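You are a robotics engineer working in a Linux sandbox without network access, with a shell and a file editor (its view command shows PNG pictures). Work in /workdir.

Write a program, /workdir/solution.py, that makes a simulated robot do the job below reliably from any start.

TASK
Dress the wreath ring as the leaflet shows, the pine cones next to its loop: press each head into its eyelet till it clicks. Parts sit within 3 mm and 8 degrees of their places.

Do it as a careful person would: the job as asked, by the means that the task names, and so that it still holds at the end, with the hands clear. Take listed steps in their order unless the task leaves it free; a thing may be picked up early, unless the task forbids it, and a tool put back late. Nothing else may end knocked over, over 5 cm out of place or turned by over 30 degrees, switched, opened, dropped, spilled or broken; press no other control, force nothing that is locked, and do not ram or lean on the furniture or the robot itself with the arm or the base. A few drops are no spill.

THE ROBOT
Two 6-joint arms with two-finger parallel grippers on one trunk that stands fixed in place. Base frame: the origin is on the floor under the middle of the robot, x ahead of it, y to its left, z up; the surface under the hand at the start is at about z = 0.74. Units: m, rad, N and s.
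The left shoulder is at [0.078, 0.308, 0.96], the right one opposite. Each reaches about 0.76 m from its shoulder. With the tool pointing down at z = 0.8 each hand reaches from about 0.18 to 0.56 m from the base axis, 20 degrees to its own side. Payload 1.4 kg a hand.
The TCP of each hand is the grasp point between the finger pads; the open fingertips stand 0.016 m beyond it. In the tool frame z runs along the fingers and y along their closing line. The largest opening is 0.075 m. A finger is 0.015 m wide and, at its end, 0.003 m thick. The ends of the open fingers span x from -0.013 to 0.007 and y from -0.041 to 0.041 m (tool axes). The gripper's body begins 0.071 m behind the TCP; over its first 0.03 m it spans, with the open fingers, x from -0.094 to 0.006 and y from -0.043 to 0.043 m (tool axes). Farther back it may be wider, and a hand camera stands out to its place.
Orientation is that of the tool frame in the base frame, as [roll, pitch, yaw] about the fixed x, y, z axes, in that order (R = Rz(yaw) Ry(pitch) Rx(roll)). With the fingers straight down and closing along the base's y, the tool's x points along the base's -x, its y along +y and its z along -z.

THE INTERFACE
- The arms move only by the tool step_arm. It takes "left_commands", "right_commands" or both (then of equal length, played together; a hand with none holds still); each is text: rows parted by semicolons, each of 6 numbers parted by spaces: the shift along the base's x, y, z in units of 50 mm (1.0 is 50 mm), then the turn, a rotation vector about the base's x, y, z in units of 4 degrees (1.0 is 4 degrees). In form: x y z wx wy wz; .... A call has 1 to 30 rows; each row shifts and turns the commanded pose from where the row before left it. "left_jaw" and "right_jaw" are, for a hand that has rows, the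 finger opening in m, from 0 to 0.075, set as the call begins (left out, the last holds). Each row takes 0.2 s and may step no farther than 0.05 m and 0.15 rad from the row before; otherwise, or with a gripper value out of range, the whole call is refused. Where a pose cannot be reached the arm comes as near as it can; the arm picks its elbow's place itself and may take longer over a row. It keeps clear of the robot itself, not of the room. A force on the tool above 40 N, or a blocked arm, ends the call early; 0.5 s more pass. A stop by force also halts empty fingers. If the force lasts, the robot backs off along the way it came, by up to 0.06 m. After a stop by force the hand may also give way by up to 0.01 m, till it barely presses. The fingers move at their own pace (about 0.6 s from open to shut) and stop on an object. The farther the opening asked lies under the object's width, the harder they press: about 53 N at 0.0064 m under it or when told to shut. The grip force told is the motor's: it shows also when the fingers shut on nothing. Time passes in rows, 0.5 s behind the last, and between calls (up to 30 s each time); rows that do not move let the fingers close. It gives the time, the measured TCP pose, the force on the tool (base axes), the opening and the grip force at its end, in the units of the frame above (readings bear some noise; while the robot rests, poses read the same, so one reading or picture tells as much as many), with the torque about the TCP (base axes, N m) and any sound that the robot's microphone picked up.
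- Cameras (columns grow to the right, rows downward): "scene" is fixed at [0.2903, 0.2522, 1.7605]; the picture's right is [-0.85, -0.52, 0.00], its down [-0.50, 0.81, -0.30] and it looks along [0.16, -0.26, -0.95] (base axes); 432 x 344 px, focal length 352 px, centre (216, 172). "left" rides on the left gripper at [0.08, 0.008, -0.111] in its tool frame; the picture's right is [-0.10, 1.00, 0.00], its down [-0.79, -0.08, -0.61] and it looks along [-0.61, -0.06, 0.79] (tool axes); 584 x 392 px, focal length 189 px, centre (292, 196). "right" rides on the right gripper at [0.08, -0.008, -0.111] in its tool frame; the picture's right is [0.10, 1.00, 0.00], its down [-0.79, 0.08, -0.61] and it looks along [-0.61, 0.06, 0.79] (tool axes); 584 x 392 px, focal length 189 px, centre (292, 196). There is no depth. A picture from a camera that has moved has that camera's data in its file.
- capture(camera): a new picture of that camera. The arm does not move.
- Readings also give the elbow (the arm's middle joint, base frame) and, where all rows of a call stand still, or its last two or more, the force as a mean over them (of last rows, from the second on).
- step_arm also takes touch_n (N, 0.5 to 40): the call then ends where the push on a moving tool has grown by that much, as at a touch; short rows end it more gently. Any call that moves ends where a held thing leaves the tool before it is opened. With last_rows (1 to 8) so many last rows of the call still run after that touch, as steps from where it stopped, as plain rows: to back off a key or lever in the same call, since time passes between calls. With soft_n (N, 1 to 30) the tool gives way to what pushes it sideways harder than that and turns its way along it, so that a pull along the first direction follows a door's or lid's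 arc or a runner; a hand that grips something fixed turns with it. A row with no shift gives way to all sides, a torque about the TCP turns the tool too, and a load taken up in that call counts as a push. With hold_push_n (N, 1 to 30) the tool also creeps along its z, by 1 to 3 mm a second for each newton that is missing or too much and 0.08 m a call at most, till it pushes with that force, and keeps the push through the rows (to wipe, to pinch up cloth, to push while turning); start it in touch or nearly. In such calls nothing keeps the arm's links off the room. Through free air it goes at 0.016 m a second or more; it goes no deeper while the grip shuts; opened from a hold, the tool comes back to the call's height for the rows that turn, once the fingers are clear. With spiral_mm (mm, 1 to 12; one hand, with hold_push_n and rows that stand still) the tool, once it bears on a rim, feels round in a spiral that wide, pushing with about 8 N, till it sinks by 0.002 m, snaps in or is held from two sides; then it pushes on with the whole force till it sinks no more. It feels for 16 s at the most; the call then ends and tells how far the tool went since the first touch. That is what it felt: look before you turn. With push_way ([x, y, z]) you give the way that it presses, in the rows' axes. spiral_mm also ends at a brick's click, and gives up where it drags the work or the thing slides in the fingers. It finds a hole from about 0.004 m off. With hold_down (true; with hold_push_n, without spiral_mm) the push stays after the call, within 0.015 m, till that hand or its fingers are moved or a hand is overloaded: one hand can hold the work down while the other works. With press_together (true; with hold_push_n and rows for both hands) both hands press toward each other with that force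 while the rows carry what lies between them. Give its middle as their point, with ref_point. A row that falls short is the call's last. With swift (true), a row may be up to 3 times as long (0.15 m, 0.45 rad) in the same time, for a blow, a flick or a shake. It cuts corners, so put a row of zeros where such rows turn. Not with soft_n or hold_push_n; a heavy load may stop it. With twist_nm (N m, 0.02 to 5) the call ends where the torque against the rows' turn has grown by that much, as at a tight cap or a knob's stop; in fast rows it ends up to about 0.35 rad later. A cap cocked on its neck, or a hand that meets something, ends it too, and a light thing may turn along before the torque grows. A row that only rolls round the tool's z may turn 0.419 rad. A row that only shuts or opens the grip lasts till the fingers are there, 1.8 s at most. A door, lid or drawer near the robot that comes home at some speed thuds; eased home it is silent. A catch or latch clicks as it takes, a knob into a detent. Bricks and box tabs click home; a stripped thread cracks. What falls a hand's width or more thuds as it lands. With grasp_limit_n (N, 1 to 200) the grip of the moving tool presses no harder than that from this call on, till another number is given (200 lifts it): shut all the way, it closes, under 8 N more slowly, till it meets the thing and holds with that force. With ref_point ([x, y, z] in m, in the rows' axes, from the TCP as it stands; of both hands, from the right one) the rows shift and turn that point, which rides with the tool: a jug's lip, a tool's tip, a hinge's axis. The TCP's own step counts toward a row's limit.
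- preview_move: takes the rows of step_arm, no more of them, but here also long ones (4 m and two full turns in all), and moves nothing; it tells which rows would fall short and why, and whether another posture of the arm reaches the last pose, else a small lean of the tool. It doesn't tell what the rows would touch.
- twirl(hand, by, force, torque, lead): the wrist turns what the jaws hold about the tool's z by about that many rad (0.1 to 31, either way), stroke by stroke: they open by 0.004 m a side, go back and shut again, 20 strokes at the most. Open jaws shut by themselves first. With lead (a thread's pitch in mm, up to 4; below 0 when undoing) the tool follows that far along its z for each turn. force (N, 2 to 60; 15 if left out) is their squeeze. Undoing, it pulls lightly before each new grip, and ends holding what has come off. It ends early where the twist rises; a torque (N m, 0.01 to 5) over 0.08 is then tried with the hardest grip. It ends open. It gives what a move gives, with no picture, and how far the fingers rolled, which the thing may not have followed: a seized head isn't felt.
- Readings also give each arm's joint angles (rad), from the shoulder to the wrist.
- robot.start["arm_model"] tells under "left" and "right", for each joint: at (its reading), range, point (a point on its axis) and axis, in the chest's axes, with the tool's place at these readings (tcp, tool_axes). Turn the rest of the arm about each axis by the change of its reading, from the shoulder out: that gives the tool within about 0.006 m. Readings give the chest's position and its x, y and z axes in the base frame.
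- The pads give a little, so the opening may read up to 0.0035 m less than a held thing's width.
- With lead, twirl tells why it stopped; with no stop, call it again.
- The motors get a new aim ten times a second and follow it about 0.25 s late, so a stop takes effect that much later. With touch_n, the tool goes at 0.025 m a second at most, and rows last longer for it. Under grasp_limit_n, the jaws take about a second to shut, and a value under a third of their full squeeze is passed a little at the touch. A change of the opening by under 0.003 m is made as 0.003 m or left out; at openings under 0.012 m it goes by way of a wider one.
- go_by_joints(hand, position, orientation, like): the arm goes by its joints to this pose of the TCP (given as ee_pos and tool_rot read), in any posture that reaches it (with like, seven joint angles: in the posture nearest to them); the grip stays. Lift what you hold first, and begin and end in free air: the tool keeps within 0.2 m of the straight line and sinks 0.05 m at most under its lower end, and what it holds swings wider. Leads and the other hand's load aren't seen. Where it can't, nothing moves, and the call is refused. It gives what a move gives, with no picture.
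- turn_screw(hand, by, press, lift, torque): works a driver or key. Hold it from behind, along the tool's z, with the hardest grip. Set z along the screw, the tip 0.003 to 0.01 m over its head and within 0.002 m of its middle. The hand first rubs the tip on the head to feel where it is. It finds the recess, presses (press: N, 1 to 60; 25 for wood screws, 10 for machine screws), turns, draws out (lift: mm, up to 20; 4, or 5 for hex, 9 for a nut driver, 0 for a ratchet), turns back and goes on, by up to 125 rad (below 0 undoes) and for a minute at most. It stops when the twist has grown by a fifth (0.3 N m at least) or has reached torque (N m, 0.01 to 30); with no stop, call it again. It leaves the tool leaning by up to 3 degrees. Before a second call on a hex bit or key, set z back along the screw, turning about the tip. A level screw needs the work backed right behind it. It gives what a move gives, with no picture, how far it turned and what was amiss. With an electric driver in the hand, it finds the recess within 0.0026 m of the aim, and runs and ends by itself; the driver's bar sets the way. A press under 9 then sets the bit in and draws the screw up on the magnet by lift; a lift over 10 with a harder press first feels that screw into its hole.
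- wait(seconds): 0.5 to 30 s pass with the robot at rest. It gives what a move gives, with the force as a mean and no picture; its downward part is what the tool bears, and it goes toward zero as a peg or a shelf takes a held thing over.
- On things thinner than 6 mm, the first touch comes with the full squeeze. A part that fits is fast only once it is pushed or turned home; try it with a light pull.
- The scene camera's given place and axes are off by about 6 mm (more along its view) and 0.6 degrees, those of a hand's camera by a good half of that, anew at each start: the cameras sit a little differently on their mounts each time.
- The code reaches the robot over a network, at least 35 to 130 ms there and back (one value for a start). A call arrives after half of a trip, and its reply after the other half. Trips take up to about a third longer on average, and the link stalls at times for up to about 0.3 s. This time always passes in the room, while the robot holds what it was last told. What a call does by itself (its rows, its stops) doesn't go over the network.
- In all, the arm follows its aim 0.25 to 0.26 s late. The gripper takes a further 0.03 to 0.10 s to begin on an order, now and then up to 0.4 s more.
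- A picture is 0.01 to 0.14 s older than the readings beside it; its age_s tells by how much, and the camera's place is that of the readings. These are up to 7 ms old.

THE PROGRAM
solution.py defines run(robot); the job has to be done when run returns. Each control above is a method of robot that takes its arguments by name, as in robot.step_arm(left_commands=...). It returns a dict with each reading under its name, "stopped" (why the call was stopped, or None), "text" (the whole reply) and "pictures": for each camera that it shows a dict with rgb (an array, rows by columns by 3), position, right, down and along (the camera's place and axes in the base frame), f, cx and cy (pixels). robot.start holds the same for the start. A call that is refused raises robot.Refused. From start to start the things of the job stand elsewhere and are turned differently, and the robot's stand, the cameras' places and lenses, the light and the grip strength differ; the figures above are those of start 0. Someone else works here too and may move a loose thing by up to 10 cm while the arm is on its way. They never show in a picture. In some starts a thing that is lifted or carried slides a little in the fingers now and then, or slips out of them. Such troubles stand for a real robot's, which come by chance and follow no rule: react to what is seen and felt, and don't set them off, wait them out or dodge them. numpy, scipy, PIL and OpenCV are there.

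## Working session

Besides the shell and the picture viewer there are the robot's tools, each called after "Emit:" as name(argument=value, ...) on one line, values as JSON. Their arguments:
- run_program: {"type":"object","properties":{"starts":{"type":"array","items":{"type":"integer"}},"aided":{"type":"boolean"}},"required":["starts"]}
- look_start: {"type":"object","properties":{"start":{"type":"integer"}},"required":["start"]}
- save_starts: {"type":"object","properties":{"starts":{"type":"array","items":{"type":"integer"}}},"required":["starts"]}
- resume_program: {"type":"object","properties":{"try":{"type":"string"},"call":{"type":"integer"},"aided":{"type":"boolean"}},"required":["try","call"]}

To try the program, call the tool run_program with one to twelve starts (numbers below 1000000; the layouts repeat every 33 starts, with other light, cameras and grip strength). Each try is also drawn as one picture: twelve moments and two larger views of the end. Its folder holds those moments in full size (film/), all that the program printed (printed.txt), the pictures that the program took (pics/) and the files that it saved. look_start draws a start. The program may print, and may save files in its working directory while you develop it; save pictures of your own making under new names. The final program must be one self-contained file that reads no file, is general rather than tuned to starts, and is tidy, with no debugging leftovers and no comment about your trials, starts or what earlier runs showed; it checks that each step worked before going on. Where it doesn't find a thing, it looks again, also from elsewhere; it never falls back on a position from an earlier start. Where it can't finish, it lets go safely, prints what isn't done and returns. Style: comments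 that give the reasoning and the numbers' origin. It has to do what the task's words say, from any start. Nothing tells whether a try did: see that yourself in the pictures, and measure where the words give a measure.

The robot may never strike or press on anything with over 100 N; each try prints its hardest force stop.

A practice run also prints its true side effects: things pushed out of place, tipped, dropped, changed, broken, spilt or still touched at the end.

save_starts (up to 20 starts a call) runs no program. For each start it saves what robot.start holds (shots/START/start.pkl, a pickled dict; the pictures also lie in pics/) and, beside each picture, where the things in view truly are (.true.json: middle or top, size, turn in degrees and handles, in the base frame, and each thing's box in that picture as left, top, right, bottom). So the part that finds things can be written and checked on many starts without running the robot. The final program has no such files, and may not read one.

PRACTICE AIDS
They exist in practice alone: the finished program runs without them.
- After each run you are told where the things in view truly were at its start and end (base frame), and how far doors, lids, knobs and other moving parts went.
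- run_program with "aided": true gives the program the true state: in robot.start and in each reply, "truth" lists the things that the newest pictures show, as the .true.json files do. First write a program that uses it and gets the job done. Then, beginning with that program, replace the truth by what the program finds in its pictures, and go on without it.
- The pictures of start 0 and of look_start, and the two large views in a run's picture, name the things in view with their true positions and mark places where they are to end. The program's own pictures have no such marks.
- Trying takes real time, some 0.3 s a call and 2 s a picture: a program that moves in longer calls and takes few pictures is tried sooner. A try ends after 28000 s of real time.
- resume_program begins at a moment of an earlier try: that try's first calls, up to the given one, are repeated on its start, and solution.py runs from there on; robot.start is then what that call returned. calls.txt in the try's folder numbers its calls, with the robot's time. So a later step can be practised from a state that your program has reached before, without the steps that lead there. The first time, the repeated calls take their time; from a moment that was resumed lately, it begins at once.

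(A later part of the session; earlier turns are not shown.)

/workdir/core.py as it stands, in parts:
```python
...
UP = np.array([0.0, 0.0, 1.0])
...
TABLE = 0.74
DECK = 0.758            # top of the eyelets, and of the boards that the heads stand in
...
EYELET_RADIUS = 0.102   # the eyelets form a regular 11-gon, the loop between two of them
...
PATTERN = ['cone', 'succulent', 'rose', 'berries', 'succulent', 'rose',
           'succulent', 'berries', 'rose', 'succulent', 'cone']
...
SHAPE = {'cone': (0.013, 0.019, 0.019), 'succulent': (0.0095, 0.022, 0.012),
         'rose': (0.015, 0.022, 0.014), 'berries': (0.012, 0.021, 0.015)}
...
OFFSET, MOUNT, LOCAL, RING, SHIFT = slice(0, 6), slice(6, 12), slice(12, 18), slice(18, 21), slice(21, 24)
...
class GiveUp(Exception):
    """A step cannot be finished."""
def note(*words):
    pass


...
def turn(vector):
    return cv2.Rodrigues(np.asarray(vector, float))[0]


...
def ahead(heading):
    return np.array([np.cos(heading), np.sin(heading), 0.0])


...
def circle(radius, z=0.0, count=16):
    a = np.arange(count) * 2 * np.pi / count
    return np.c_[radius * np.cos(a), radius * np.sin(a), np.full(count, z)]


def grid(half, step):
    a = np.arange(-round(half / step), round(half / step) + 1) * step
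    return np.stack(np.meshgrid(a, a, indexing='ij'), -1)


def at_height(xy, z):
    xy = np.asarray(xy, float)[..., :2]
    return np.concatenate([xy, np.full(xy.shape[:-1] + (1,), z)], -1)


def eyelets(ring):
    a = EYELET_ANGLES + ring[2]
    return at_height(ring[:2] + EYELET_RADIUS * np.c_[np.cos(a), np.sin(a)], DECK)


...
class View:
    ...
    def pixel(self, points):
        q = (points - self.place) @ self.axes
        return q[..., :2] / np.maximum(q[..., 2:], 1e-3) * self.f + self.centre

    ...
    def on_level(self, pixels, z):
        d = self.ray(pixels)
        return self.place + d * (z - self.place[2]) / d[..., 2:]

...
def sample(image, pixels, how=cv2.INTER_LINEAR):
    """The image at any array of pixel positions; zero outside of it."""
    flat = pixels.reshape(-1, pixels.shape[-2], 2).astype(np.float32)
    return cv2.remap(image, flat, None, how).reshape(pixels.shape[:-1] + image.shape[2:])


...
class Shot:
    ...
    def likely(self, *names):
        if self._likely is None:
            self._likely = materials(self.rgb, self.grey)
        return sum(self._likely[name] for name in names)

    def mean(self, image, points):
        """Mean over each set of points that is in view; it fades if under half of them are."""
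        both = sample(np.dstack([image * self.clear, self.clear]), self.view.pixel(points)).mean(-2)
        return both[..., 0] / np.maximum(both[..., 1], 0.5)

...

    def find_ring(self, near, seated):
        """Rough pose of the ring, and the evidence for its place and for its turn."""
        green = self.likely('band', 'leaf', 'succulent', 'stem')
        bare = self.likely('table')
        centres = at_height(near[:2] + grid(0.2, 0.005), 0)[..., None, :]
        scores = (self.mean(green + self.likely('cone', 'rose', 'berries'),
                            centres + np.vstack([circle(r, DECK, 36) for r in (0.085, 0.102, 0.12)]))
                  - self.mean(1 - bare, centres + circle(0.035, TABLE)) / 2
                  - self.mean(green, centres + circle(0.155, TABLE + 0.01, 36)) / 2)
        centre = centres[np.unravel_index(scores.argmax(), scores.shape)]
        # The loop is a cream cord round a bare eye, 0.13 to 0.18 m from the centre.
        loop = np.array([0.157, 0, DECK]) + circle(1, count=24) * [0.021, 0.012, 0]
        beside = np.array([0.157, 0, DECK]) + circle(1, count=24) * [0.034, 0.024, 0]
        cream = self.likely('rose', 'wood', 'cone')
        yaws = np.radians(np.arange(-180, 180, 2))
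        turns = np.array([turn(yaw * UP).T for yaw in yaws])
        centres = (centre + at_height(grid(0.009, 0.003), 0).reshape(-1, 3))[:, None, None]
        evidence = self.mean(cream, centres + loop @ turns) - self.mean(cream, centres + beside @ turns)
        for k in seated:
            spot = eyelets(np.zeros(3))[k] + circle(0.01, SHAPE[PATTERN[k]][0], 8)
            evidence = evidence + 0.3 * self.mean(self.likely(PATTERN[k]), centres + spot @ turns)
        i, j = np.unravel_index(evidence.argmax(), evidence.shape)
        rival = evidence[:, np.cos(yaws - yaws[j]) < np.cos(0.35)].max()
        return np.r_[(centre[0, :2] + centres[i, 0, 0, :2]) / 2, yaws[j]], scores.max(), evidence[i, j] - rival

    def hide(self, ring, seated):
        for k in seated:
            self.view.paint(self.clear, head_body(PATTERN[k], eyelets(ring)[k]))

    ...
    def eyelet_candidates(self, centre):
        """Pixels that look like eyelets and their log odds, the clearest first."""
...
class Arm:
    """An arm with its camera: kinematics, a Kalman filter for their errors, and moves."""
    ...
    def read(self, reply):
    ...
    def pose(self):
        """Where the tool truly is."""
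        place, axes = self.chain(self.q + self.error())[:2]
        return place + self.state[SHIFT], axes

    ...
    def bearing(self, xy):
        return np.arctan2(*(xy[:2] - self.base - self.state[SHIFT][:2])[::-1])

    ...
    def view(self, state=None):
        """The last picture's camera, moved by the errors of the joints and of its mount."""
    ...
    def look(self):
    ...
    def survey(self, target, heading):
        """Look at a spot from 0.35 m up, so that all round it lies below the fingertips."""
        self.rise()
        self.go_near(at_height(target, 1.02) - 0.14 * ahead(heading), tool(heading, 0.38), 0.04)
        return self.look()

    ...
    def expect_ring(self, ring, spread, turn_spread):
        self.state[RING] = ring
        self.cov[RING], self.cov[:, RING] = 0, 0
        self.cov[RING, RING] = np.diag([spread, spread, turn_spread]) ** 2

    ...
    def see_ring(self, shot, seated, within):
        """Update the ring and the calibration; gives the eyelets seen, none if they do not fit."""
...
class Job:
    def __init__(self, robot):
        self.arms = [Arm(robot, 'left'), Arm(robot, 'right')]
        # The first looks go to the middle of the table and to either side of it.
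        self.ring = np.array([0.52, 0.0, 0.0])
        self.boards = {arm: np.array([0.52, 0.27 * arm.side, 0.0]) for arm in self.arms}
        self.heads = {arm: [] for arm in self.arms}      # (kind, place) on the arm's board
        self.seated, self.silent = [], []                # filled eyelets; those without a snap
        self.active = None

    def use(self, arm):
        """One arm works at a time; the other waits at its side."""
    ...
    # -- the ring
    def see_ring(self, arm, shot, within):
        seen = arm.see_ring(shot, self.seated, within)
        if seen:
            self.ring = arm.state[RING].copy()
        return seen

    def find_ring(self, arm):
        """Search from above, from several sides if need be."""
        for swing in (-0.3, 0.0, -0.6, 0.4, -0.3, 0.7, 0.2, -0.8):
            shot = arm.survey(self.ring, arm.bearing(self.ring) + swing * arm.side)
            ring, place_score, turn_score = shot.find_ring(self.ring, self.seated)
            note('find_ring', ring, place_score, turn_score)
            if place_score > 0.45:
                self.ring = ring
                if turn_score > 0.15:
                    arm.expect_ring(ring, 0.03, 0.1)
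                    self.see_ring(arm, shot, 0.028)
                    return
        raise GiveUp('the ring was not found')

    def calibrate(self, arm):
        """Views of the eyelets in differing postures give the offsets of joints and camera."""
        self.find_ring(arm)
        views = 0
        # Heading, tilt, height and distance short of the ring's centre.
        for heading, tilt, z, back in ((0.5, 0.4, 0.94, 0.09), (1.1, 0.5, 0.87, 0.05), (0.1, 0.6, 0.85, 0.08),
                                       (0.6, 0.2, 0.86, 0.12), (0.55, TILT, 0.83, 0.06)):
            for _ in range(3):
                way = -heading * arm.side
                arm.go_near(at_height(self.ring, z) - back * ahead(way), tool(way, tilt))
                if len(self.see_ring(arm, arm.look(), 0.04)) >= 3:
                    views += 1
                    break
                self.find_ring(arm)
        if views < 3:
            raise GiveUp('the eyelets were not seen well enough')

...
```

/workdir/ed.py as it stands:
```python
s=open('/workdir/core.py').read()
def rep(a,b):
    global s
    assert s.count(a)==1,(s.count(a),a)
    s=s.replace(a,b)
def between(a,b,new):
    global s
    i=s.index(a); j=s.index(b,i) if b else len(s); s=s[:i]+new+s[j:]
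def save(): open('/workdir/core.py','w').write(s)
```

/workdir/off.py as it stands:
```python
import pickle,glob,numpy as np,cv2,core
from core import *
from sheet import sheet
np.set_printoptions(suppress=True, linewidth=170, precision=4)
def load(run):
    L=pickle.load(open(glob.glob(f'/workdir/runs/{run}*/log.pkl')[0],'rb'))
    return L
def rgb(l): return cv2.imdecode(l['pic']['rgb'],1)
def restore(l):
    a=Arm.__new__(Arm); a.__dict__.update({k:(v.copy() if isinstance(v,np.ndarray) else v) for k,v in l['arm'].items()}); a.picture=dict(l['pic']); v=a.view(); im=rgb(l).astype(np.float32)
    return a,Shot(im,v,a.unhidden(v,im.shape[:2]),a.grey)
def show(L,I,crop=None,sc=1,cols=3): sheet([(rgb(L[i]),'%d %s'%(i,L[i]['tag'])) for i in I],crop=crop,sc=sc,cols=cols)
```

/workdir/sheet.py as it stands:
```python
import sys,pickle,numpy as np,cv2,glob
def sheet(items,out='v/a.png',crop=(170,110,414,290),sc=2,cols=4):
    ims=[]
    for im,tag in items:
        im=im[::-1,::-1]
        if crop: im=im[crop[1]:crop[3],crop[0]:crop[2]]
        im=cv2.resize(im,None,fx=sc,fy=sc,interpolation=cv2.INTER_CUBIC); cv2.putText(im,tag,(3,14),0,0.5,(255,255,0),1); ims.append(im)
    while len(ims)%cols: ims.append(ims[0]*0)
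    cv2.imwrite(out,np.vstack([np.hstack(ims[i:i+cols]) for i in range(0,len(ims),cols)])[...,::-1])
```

View /workdir/v/a.png

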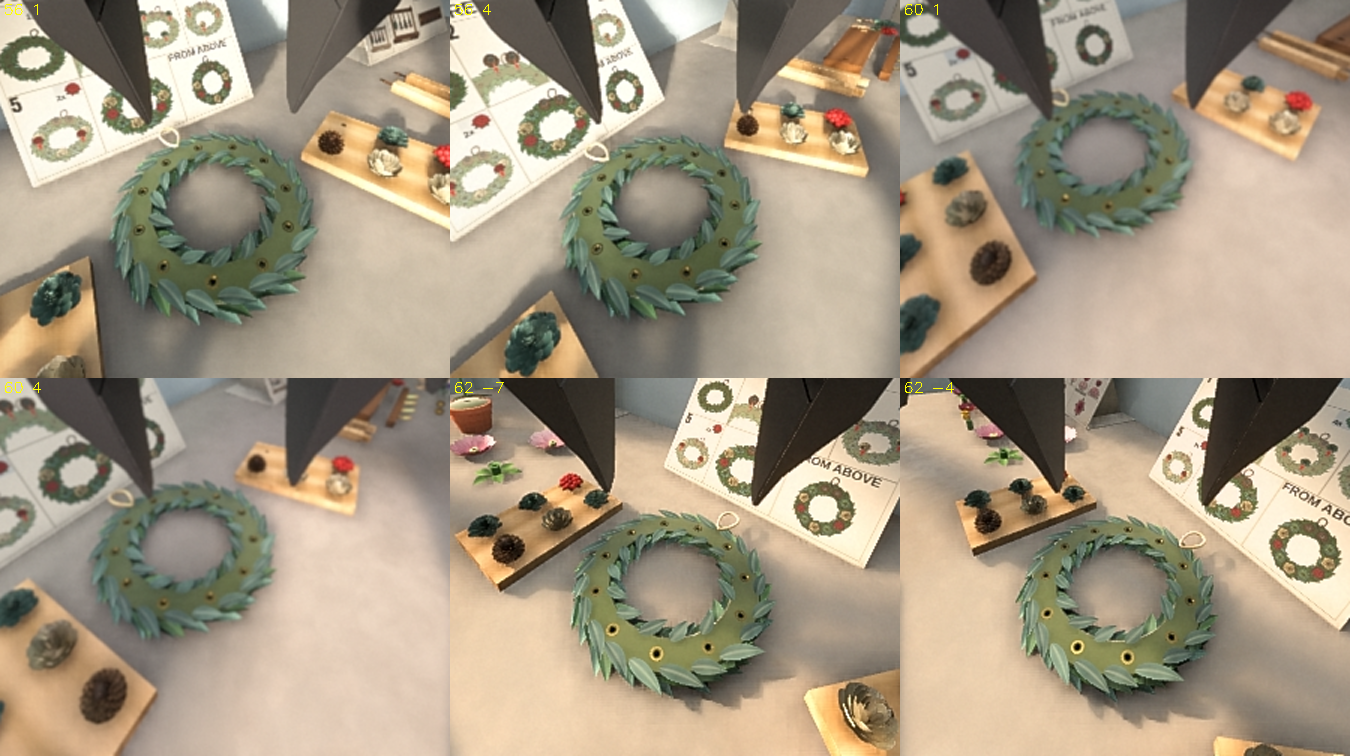

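Emit:
save_starts(starts=[1000,1001,1002,1003,1004,1005,1006,1007,1008,1009,1010,1011,1012,1013,1014,1015,1016,1017,1018,1019])

```text
shots/1000: start.pkl, pics/000_scene.true.json, pics/000_right.true.json, pics/000_left.true.json
shots/1001: start.pkl, pics/000_scene.true.json, pics/000_right.true.json, pics/000_left.true.json
shots/1002: start.pkl, pics/000_scene.true.json, pics/000_right.true.json, pics/000_left.true.json
shots/1003: start.pkl, pics/000_scene.true.json, pics/000_right.true.json, pics/000_left.true.json
shots/1004: start.pkl, pics/000_scene.true.json, pics/000_right.true.json, pics/000_left.true.json
shots/1005: start.pkl, pics/000_scene.true.json, pics/000_right.true.json, pics/000_left.true.json
shots/1006: start.pkl, pics/000_scene.true.json, pics/000_right.true.json, pics/000_left.true.json
shots/1007: start.pkl, pics/000_scene.true.json, pics/000_right.true.json, pics/000_left.true.json
shots/1008: start.pkl, pics/000_scene.true.json, pics/000_right.true.json, pics/000_left.true.json
shots/1009: start.pkl, pics/000_scene.true.json, pics/000_right.true.json, pics/000_left.true.json
shots/1010: start.pkl, pics/000_scene.true.json, pics/000_right.true.json, pics/000_left.true.json
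shots/1011: start.pkl, pics/000_scene.true.json, pics/000_right.true.json, pics/000_left.true.json
shots/1012: start.pkl, pics/000_scene.true.json, pics/000_right.true.json, pics/000_left.true.json
shots/1013: start.pkl, pics/000_scene.true.json, pics/000_right.true.json, pics/000_left.true.json
shots/1014: start.pkl, pics/000_scene.true.json, pics/000_right.true.json, pics/000_left.true.json
shots/1015: start.pkl, pics/000_scene.true.json, pics/000_right.true.json, pics/000_left.true.json
shots/1016: start.pkl, pics/000_scene.true.json, pics/000_right.true.json, pics/000_left.true.json
shots/1017: start.pkl, pics/000_scene.true.json, pics/000_right.true.json, pics/000_left.true.json
shots/1018: start.pkl, pics/000_scene.true.json, pics/000_right.true.json, pics/000_left.true.json
shots/1019: start.pkl, pics/000_scene.true.json, pics/000_right.true.json, pics/000_left.true.json
```

```bash
cd /workdir; cat > loopavg.py <<'E'
from off import *
ims={z:[] for z in (0.750,0.754,0.758,0.762)}; ex=[]
for d in sorted(glob.glob('runs/03[13]_*')):
    L=pickle.load(open(d+'/log.pkl','rb'))
    for i,l in enumerate(L[:20]):
        if l['tag']!='calibrate': continue
        a,s=restore(l)
        if not a.see_ring(s,[],0.04): continue
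        ring=a.state[RING]; loc=grid(0.04,0.0004)+[0.155,0]
        for z in ims:
            P=at_height(ring,0)+at_height(loc,z)@turn(ring[2]*UP).T
            px=s.view.pixel(P); c=sample(s.clear,px)
            ims[z].append((sample(np.log(s.rgb+4)-s.grey,px),c))
        if ims[0.758][-1][1].mean()>0.9: ex.append(ims[0.758][-1][0])
f=lambda m: np.clip(np.exp(m)*150,0,255).astype(np.uint8)[::-1,::-1]
row=[f(sum(m*c[...,None] for m,c in v)/sum(c for m,c in v)[...,None]) for v in ims.values()]
E=[f(e) for e in ex[::max(1,len(ex)//14)]][:14]
al=row+E+[row[0]*0]*(18-4-len(E))
cv2.imwrite('v/a.png',np.vstack([np.hstack(al[i:i+6]) for i in (0,6,12)])[...,::-1]); print(len(ims[0.758]),len(ex))
E
python3 loopavg.py
```

```text
95 38
```

View /workdir/v/a.png

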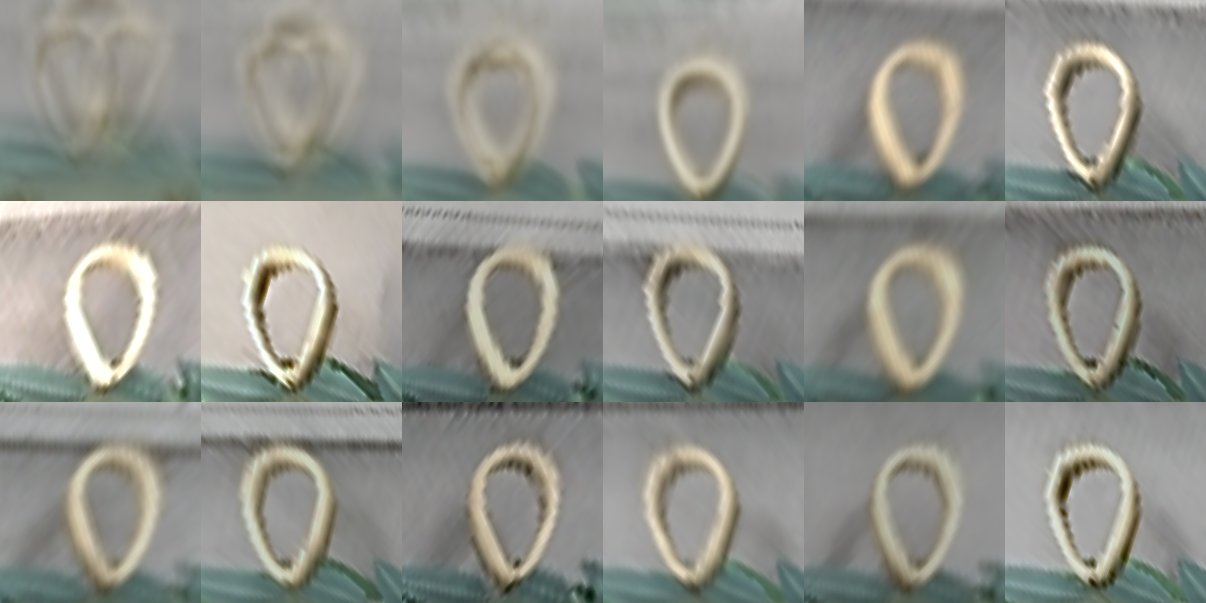

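```bash
cd /workdir; python3 - <<'E'
from ed import *
between('''    def find_ring(self, near, seated):''','''    def hide(self, ring''','''    def find_ring(self, near):
        """Centre of the ring near a place, and how much greener its band is than the ground."""
        log = np.log(cv2.GaussianBlur(self.rgb, (0, 0), 1) + 4) - self.grey
        green = np.clip(log @ np.float32([-5, 7.5, -2.5]), 0, 1)       # 0 on table, shade and wood
        centres = at_height(near[:2] + grid(0.2, 0.004), 0)[..., None, :]

        def greenness(z, *radii):
            return self.mean(green, centres + np.vstack([circle(r, z, 36) for r in radii]))
        scores = (greenness(DECK, 0.078, 0.09, 0.114, 0.126)
                  - (greenness(TABLE, 0.03, 0.055) + greenness(TABLE + 0.01, 0.148, 0.16)) / 2)
        return centres[np.unravel_index(scores.argmax(), scores.shape)][0, :2], scores.max()

    def ring_turn(self, centre, seated, last):
        """The turn that suits the eyelets and the seated heads; among equals, nearest the last."""
        yaws = last + np.radians(np.arange(-180, 180))
        evidence = 0.1 * np.cos(yaws - last)
        pixels, odds = self.eyelet_candidates(centre)
        for (x, y, _), weight in zip(self.view.on_level(pixels, DECK) - at_height(centre, 0), odds):
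            if abs(np.hypot(x, y) - EYELET_RADIUS) < 0.02:
                evidence -= 0.015 * min(weight + 2, 6) * np.cos(11 * (np.arctan2(y, x) - yaws))
        for k in seated:
            spot = eyelets(np.zeros(3))[k] + circle(0.011, SHAPE[PATTERN[k]][0], 8)
            spots = at_height(centre, 0) + spot @ np.array([turn(yaw * UP).T for yaw in yaws])
            evidence += self.mean(self.likely(PATTERN[k]), spots)
        return yaws[evidence.argmax()]

    def loop_votes(self, ring):
        """For each gap between eyelets, how plainly it shows the loop's cord, from 0 to 1."""
        log = np.log(self.rgb + 4)
        cream = log @ np.float32([0.7, 0.7, -1])        # yellower and brighter than the table
        turns = np.array([turn((ring[2] + gap * 2 * np.pi / 11) * UP).T for gap in range(11)])
        arc = circle(1, count=32)[np.r_[0:12, 21:32]]
        middles = np.array([0.153, 0, DECK + 0.0045]) + at_height(grid(0.003, 0.0015), 0).reshape(-1, 1, 1, 3)
        inside, cord, outside = (self.view.pixel(at_height(ring, 0) + (middles + radius * arc) @ turns)
                                 for radius in (0.0095, 0.0158, 0.022))
        ridge = sample(cream, cord) - np.maximum(sample(cream, inside), sample(cream, outside))
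        seen = sample(self.clear, inside) * sample(self.clear, outside)
        return np.maximum((np.clip(ridge / 0.06, -1, 1) * seen).mean(2).max(0), 0)

''')
between('''    def see_ring(self, arm, shot, within):''','''    def calibrate(self, arm):''','''    def see_ring(self, arm, shot, within):
        """Update the ring's pose.  While it is bare, only the loop tells which eyelet is which."""
        seen = arm.see_ring(shot, self.seated, within)
        if seen and not self.seated:
            self.votes = self.votes + shot.loop_votes(arm.state[RING]) ** 2
            gap = self.votes.argmax()
            note('votes', gap, self.votes)
            arm.state[RING][2] += gap * 2 * np.pi / 11
            self.votes, seen = np.roll(self.votes, -gap), [(k - gap) % 11 for k in seen]
        if seen:
            self.ring = arm.state[RING].copy()
        return seen

    def find_ring(self, arm):
        """Search from above, from several sides if need be."""
        self.votes = self.votes / 2      # it may have been turned
        for swing in (-0.3, 0.0, -0.6, 0.4, -0.3, 0.7, 0.2, -0.8):
            shot = arm.survey(self.ring, arm.bearing(self.ring) + swing * arm.side)
            centre, score = shot.find_ring(self.ring)
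            note('find_ring', centre, score)
            if score > 0.25:
                self.ring = np.r_[centre, shot.ring_turn(centre, self.seated, self.ring[2])]
                note('turn', self.ring)
                arm.expect_ring(self.ring, 0.02, 0.08)
                if self.see_ring(arm, shot, 0.028) or score > 0.45:
                    return
        raise GiveUp('the ring was not found')

''')
rep('''        self.active = None

''','''        self.votes = np.zeros(11)                        # for the loop, by gap between eyelets
        self.active = None

''')
save()
E
cat > bench.py <<'E'
import os; os.environ['OMP_NUM_THREADS']='1'
from off import *
import json,sys
from multiprocessing import Pool
cv2.setNumThreads(1)
class Fake:
    def __init__(s,st): s.start=st
    def capture(s,camera): return dict(s.start,text='')
def things(n):
    out={}
    for f in glob.glob(f'shots/{n}/pics/*.true.json'):
        d=json.load(open(f)); d=d if isinstance(d,list) else d.get('things',d)
        for t in d: out[(t['name'],tuple(t['centre']))]=t
    return list(out.values())
def ringtruth(n):
    t=[t for t in things(n) if t['name']=='wreath ring'][0]; a=np.radians(t['yaw']+90)
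    return np.r_[np.array(t['centre'][:2])-0.0145*ahead(a)[:2],a]
def start(n,hand):
    st=pickle.load(open(f'shots/{n}/start.pkl','rb')); a=Arm(Fake(st),hand); return a,a.look()
def one(x):
    n,hand=x; a,s=start(n,hand); T=ringtruth(n)
    vis=sample(s.clear,s.view.pixel(at_height(T,0)+circle(0.102,DECK,24))).mean()
    c,sc=s.find_ring(np.array([0.52,0])); yaw=s.ring_turn(c,[],0.0)
    a.expect_ring(np.r_[c,yaw],0.02,0.08); seen=a.see_ring(s,[],0.028)
    v=s.loop_votes(a.state[RING]) if seen else np.zeros(11)
    return n,hand[0],vis,np.linalg.norm(c-T[:2])*1e3,sc,yaw-T[2],len(seen),np.linalg.norm(a.state[RING][:2]-T[:2])*1e3,a.state[RING][2]-T[2],v[0],v[1:].max()
if __name__=='__main__':
    N=sorted(int(d.split('/')[1]) for d in glob.glob('shots/*'))
    R=Pool(2).map(one,[(n,h) for n in N for h in ('left','right')])
    A=np.array([r[2:] for r in R]); good=A[:,0]>0.8
    print(good.sum(),'of',len(A),'score',np.percentile(A[good,2],[0,5,50,100]),'seen>0',(A[good,4]>0).mean(),'yaw',np.percentile(abs(A[good,3]),[50,95,100]))
    ok=good&(A[:,4]>0); print('loop',np.percentile(A[ok,7],[0,5,25,50]),'rival',np.percentile(A[ok,8],[50,95,100]),'err',np.percentile(A[ok,5],[50,95,100]))
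    for r in R:
        if r[2]>0.8 and (r[4]<0.45 or r[6]==0 or r[7]>35 or r[9]<r[10]+0.2): print(r[0],r[1],np.round(r[2:],2))
E
time python3 bench.py
```

```text
3 of 106 score [0.4688 0.4883 0.6635 0.8754] seen>0 1.0 yaw [0.0349 0.082  0.0873]
loop [0.     0.0247 0.1235 0.2471] rival [0.0356 0.1277 0.1379] err [12.6795 15.5739 15.8955]
1017 l [ 0.86 55.76  0.66  0.    8.   15.9   0.02  0.    0.14]
real	0m43.960s
user	1m15.435s
sys	0m7.141s
```

```bash
cd /workdir; python3 - <<'E'
s=open('off.py').read()
s=s.replace("a.picture=dict(l['pic']); v=a.view()","a.picture=dict(l['pic']); pad(a); v=a.view()")
s=s.replace("def restore(l):","""def pad(a):
    n=len(a.state)
    if n<25:
        c=np.eye(25)*1e-6; c[:n,:n]=a.cov; a.cov=c; a.state=np.r_[a.state,np.zeros(25-n)]
def restore(l):""")
open('off.py','w').write(s)
E
cat > bench2.py <<'E'
from bench import *
import re
def one(d):
    L=pickle.load(open(d+'/log.pkl','rb')); n=int(d.split('start')[1]); notes=open(d+'/notes.txt').read(); out=[]
    for i in sorted({int(m) for m in re.findall(r'#(\d+) find_ring',notes)}):
        l=L[i]; a,s=restore(l); seated=l['seated']
        m=re.search(r'#(?:%s) ring \d+ \d+ \d+ \[([^\]]*)\]'%'|'.join(str(j) for j in range(i,i+3)),notes)
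        T=np.array(m[1].split(),float) if m else ringtruth(n%33)
        c,sc=s.find_ring(l['ring']); yaw=s.ring_turn(c,seated,l['ring'][2]+(2.0 if seated else 0))
        if not seated: yaw=T[2]+(yaw-T[2]+np.pi/11)%(2*np.pi/11)-np.pi/11
        a.expect_ring(np.r_[c,yaw],0.02,0.08); seen=a.see_ring(s,seated,0.028)
        v=s.loop_votes(a.state[RING]) if seen and not seated else np.zeros(11)
        w=lambda x:(x+np.pi)%(2*np.pi)-np.pi
        out.append((d[5:],i,len(seated),np.linalg.norm(c-T[:2])*1e3,sc,w(yaw-T[2]),len(seen),np.linalg.norm(a.state[RING][:2]-T[:2])*1e3,w(a.state[RING][2]-T[2]),v[0],v[1:].max()))
    V=[]
    for i,l in enumerate(L[:22]):
        if l['tag']=='calibrate':
            a,s=restore(l)
            if a.see_ring(s,[],0.04): v=s.loop_votes(a.state[RING]); V.append((v[0],v[1:].max()))
    return out,V
if __name__=='__main__':
    D=sorted(glob.glob('runs/02[012]_*')+glob.glob('runs/03[13]_*'))
    RR=Pool(2).map(one,D); R=sum([r[0] for r in RR],[]); V=np.array(sum([r[1] for r in RR],[]))
    A=np.array([r[2:] for r in R])
    print(len(A),'score',np.percentile(A[:,2],[0,5,50,100]),'seen>0',(A[:,4]>0).mean(),'yaw',np.percentile(abs(A[:,3]),[50,95,100]))
    ok=(A[:,4]>0)&(A[:,0]==0); print('loop',np.percentile(A[ok,7],[0,5,25,50]),'rival',np.percentile(A[ok,8],[50,95,100]),'err',np.percentile(A[ok,5],[50,95,100]))
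    print('calib loop',np.percentile(V[:,0],[0,5,25,50,75]),'rival',np.percentile(V[:,1],[50,95,100]))
    for r in R:
        if r[4]<0.45 or r[6]==0 or r[7]>35 or abs(r[5])>0.12 or (r[2]==0 and r[9]<r[10]+0.15): print(r[0],r[1],np.round(r[2:],2))
E
time python3 bench2.py
```

```text
254 score [0.6415 0.8037 0.8928 0.9666] seen>0 0.9212598425196851 yaw [0.0142 0.0494 0.1047]
loop [0.     0.3848 0.7752 0.9786] rival [0.0146 0.0711 0.2613] err [ 2.1479 13.7258 48.2361]
calib loop [0.     0.     0.3387 0.5795 0.9802] rival [0.019  0.0637 0.1666]
020_start0 14 [ 0.   40.71  0.93 -0.04 10.   42.59 -0.04  1.    0.02]
020_start1 7 [ 0.   27.94  0.93  0.    0.   27.94  0.    0.    0.  ]
020_start1 14 [ 0.   33.86  0.94 -0.02  0.   33.86 -0.02  0.    0.  ]
020_start13 15 [ 0.   49.93  0.93  0.01 11.   48.24  0.01  0.96  0.02]
020_start13 16 [ 0.   46.8   0.95  0.01 11.   46.78  0.01  1.    0.  ]
020_start13 17 [ 0.   45.68  0.93  0.02 11.   46.39  0.01  1.    0.02]
020_start13 18 [ 0.   45.05  0.96  0.01 10.   45.52  0.01  0.93  0.  ]
020_start5 14 [ 0.   46.82  0.94 -0.02 10.   48.21 -0.02  1.    0.01]
020_start8 14 [ 0.   34.92  0.92  0.05 11.   36.56  0.05  1.    0.03]
020_start9 14 [ 0.   37.27  0.94 -0.04 11.   39.68 -0.03  1.    0.  ]
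021_start43 7 [ 0.   15.65  0.95 -0.01  0.   15.65 -0.01  0.    0.  ]
022_start47 7 [ 0.    9.15  0.94 -0.    0.    9.15 -0.    0.    0.  ]
022_start48 9 [ 0.   13.9   0.92  0.03  0.   13.9   0.03  0.    0.  ]
022_start53 7 [ 0.   28.47  0.93 -0.02  0.   28.47 -0.02  0.    0.  ]
022_start53 15 [ 0.   38.61  0.95 -0.02  0.   38.61 -0.02  0.    0.  ]
031_start48 11 [ 0.   10.14  0.91  0.02  0.   10.14  0.02  0.    0.  ]
031_start48 12 [ 0.   10.61  0.92  0.01  0.   10.61  0.01  0.    0.  ]
031_start53 7 [ 0.   20.72  0.93 -0.01  0.   20.72 -0.01  0.    0.  ]
031_start53 15 [ 0.   35.95  0.95 -0.03  0.   35.95 -0.03  0.    0.  ]
033_start55 7 [ 0.   10.7   0.91 -0.02  0.   10.7  -0.02  0.    0.  ]
033_start56 5 [ 0.    6.18  0.93 -0.03 11.    2.86 -0.04  0.13  0.  ]
033_start58 9 [0.   3.67 0.95 0.01 0.   3.67 0.01 0.   0.  ]
033_start58 16 [ 0.   25.83  0.95  0.03  0.   25.83  0.03  0.    0.  ]
033_start60 0 [ 0.   65.26  0.67 -0.03 10.   12.39 -0.01  0.    0.  ]
033_start61 7 [ 0.   10.75  0.95  0.02  0.   10.75  0.02  0.    0.  ]
033_start62 5 [ 0.   26.27  0.86  0.03  7.    9.78 -0.01  0.13  0.01]
033_start62 6 [ 0.   19.47  0.92  0.01 10.    3.23  0.01  0.1   0.03]
033_start62 14 [ 0.    4.61  0.91 -0.01  0.    4.61 -0.01  0.    0.  ]
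033_start62 15 [ 0.    3.49  0.92 -0.    8.    4.1  -0.01  0.17  0.04]
033_start62 16 [ 0.    4.65  0.91 -0.    0.    4.65 -0.    0.    0.  ]
033_start62 17 [0.   5.45 0.92 0.   0.   5.45 0.   0.   0.  ]
033_start62 18 [ 0.    4.55  0.91 -0.01  0.    4.55 -0.01  0.    0.  ]
033_start62 19 [ 0.    4.61  0.9  -0.    7.    2.96 -0.01  0.    0.  ]
033_start62 21 [ 0.    5.19  0.9  -0.01  0.    5.19 -0.01  0.    0.  ]
real	2m43.286s
user	4m31.379s
sys	0m16.354s
```

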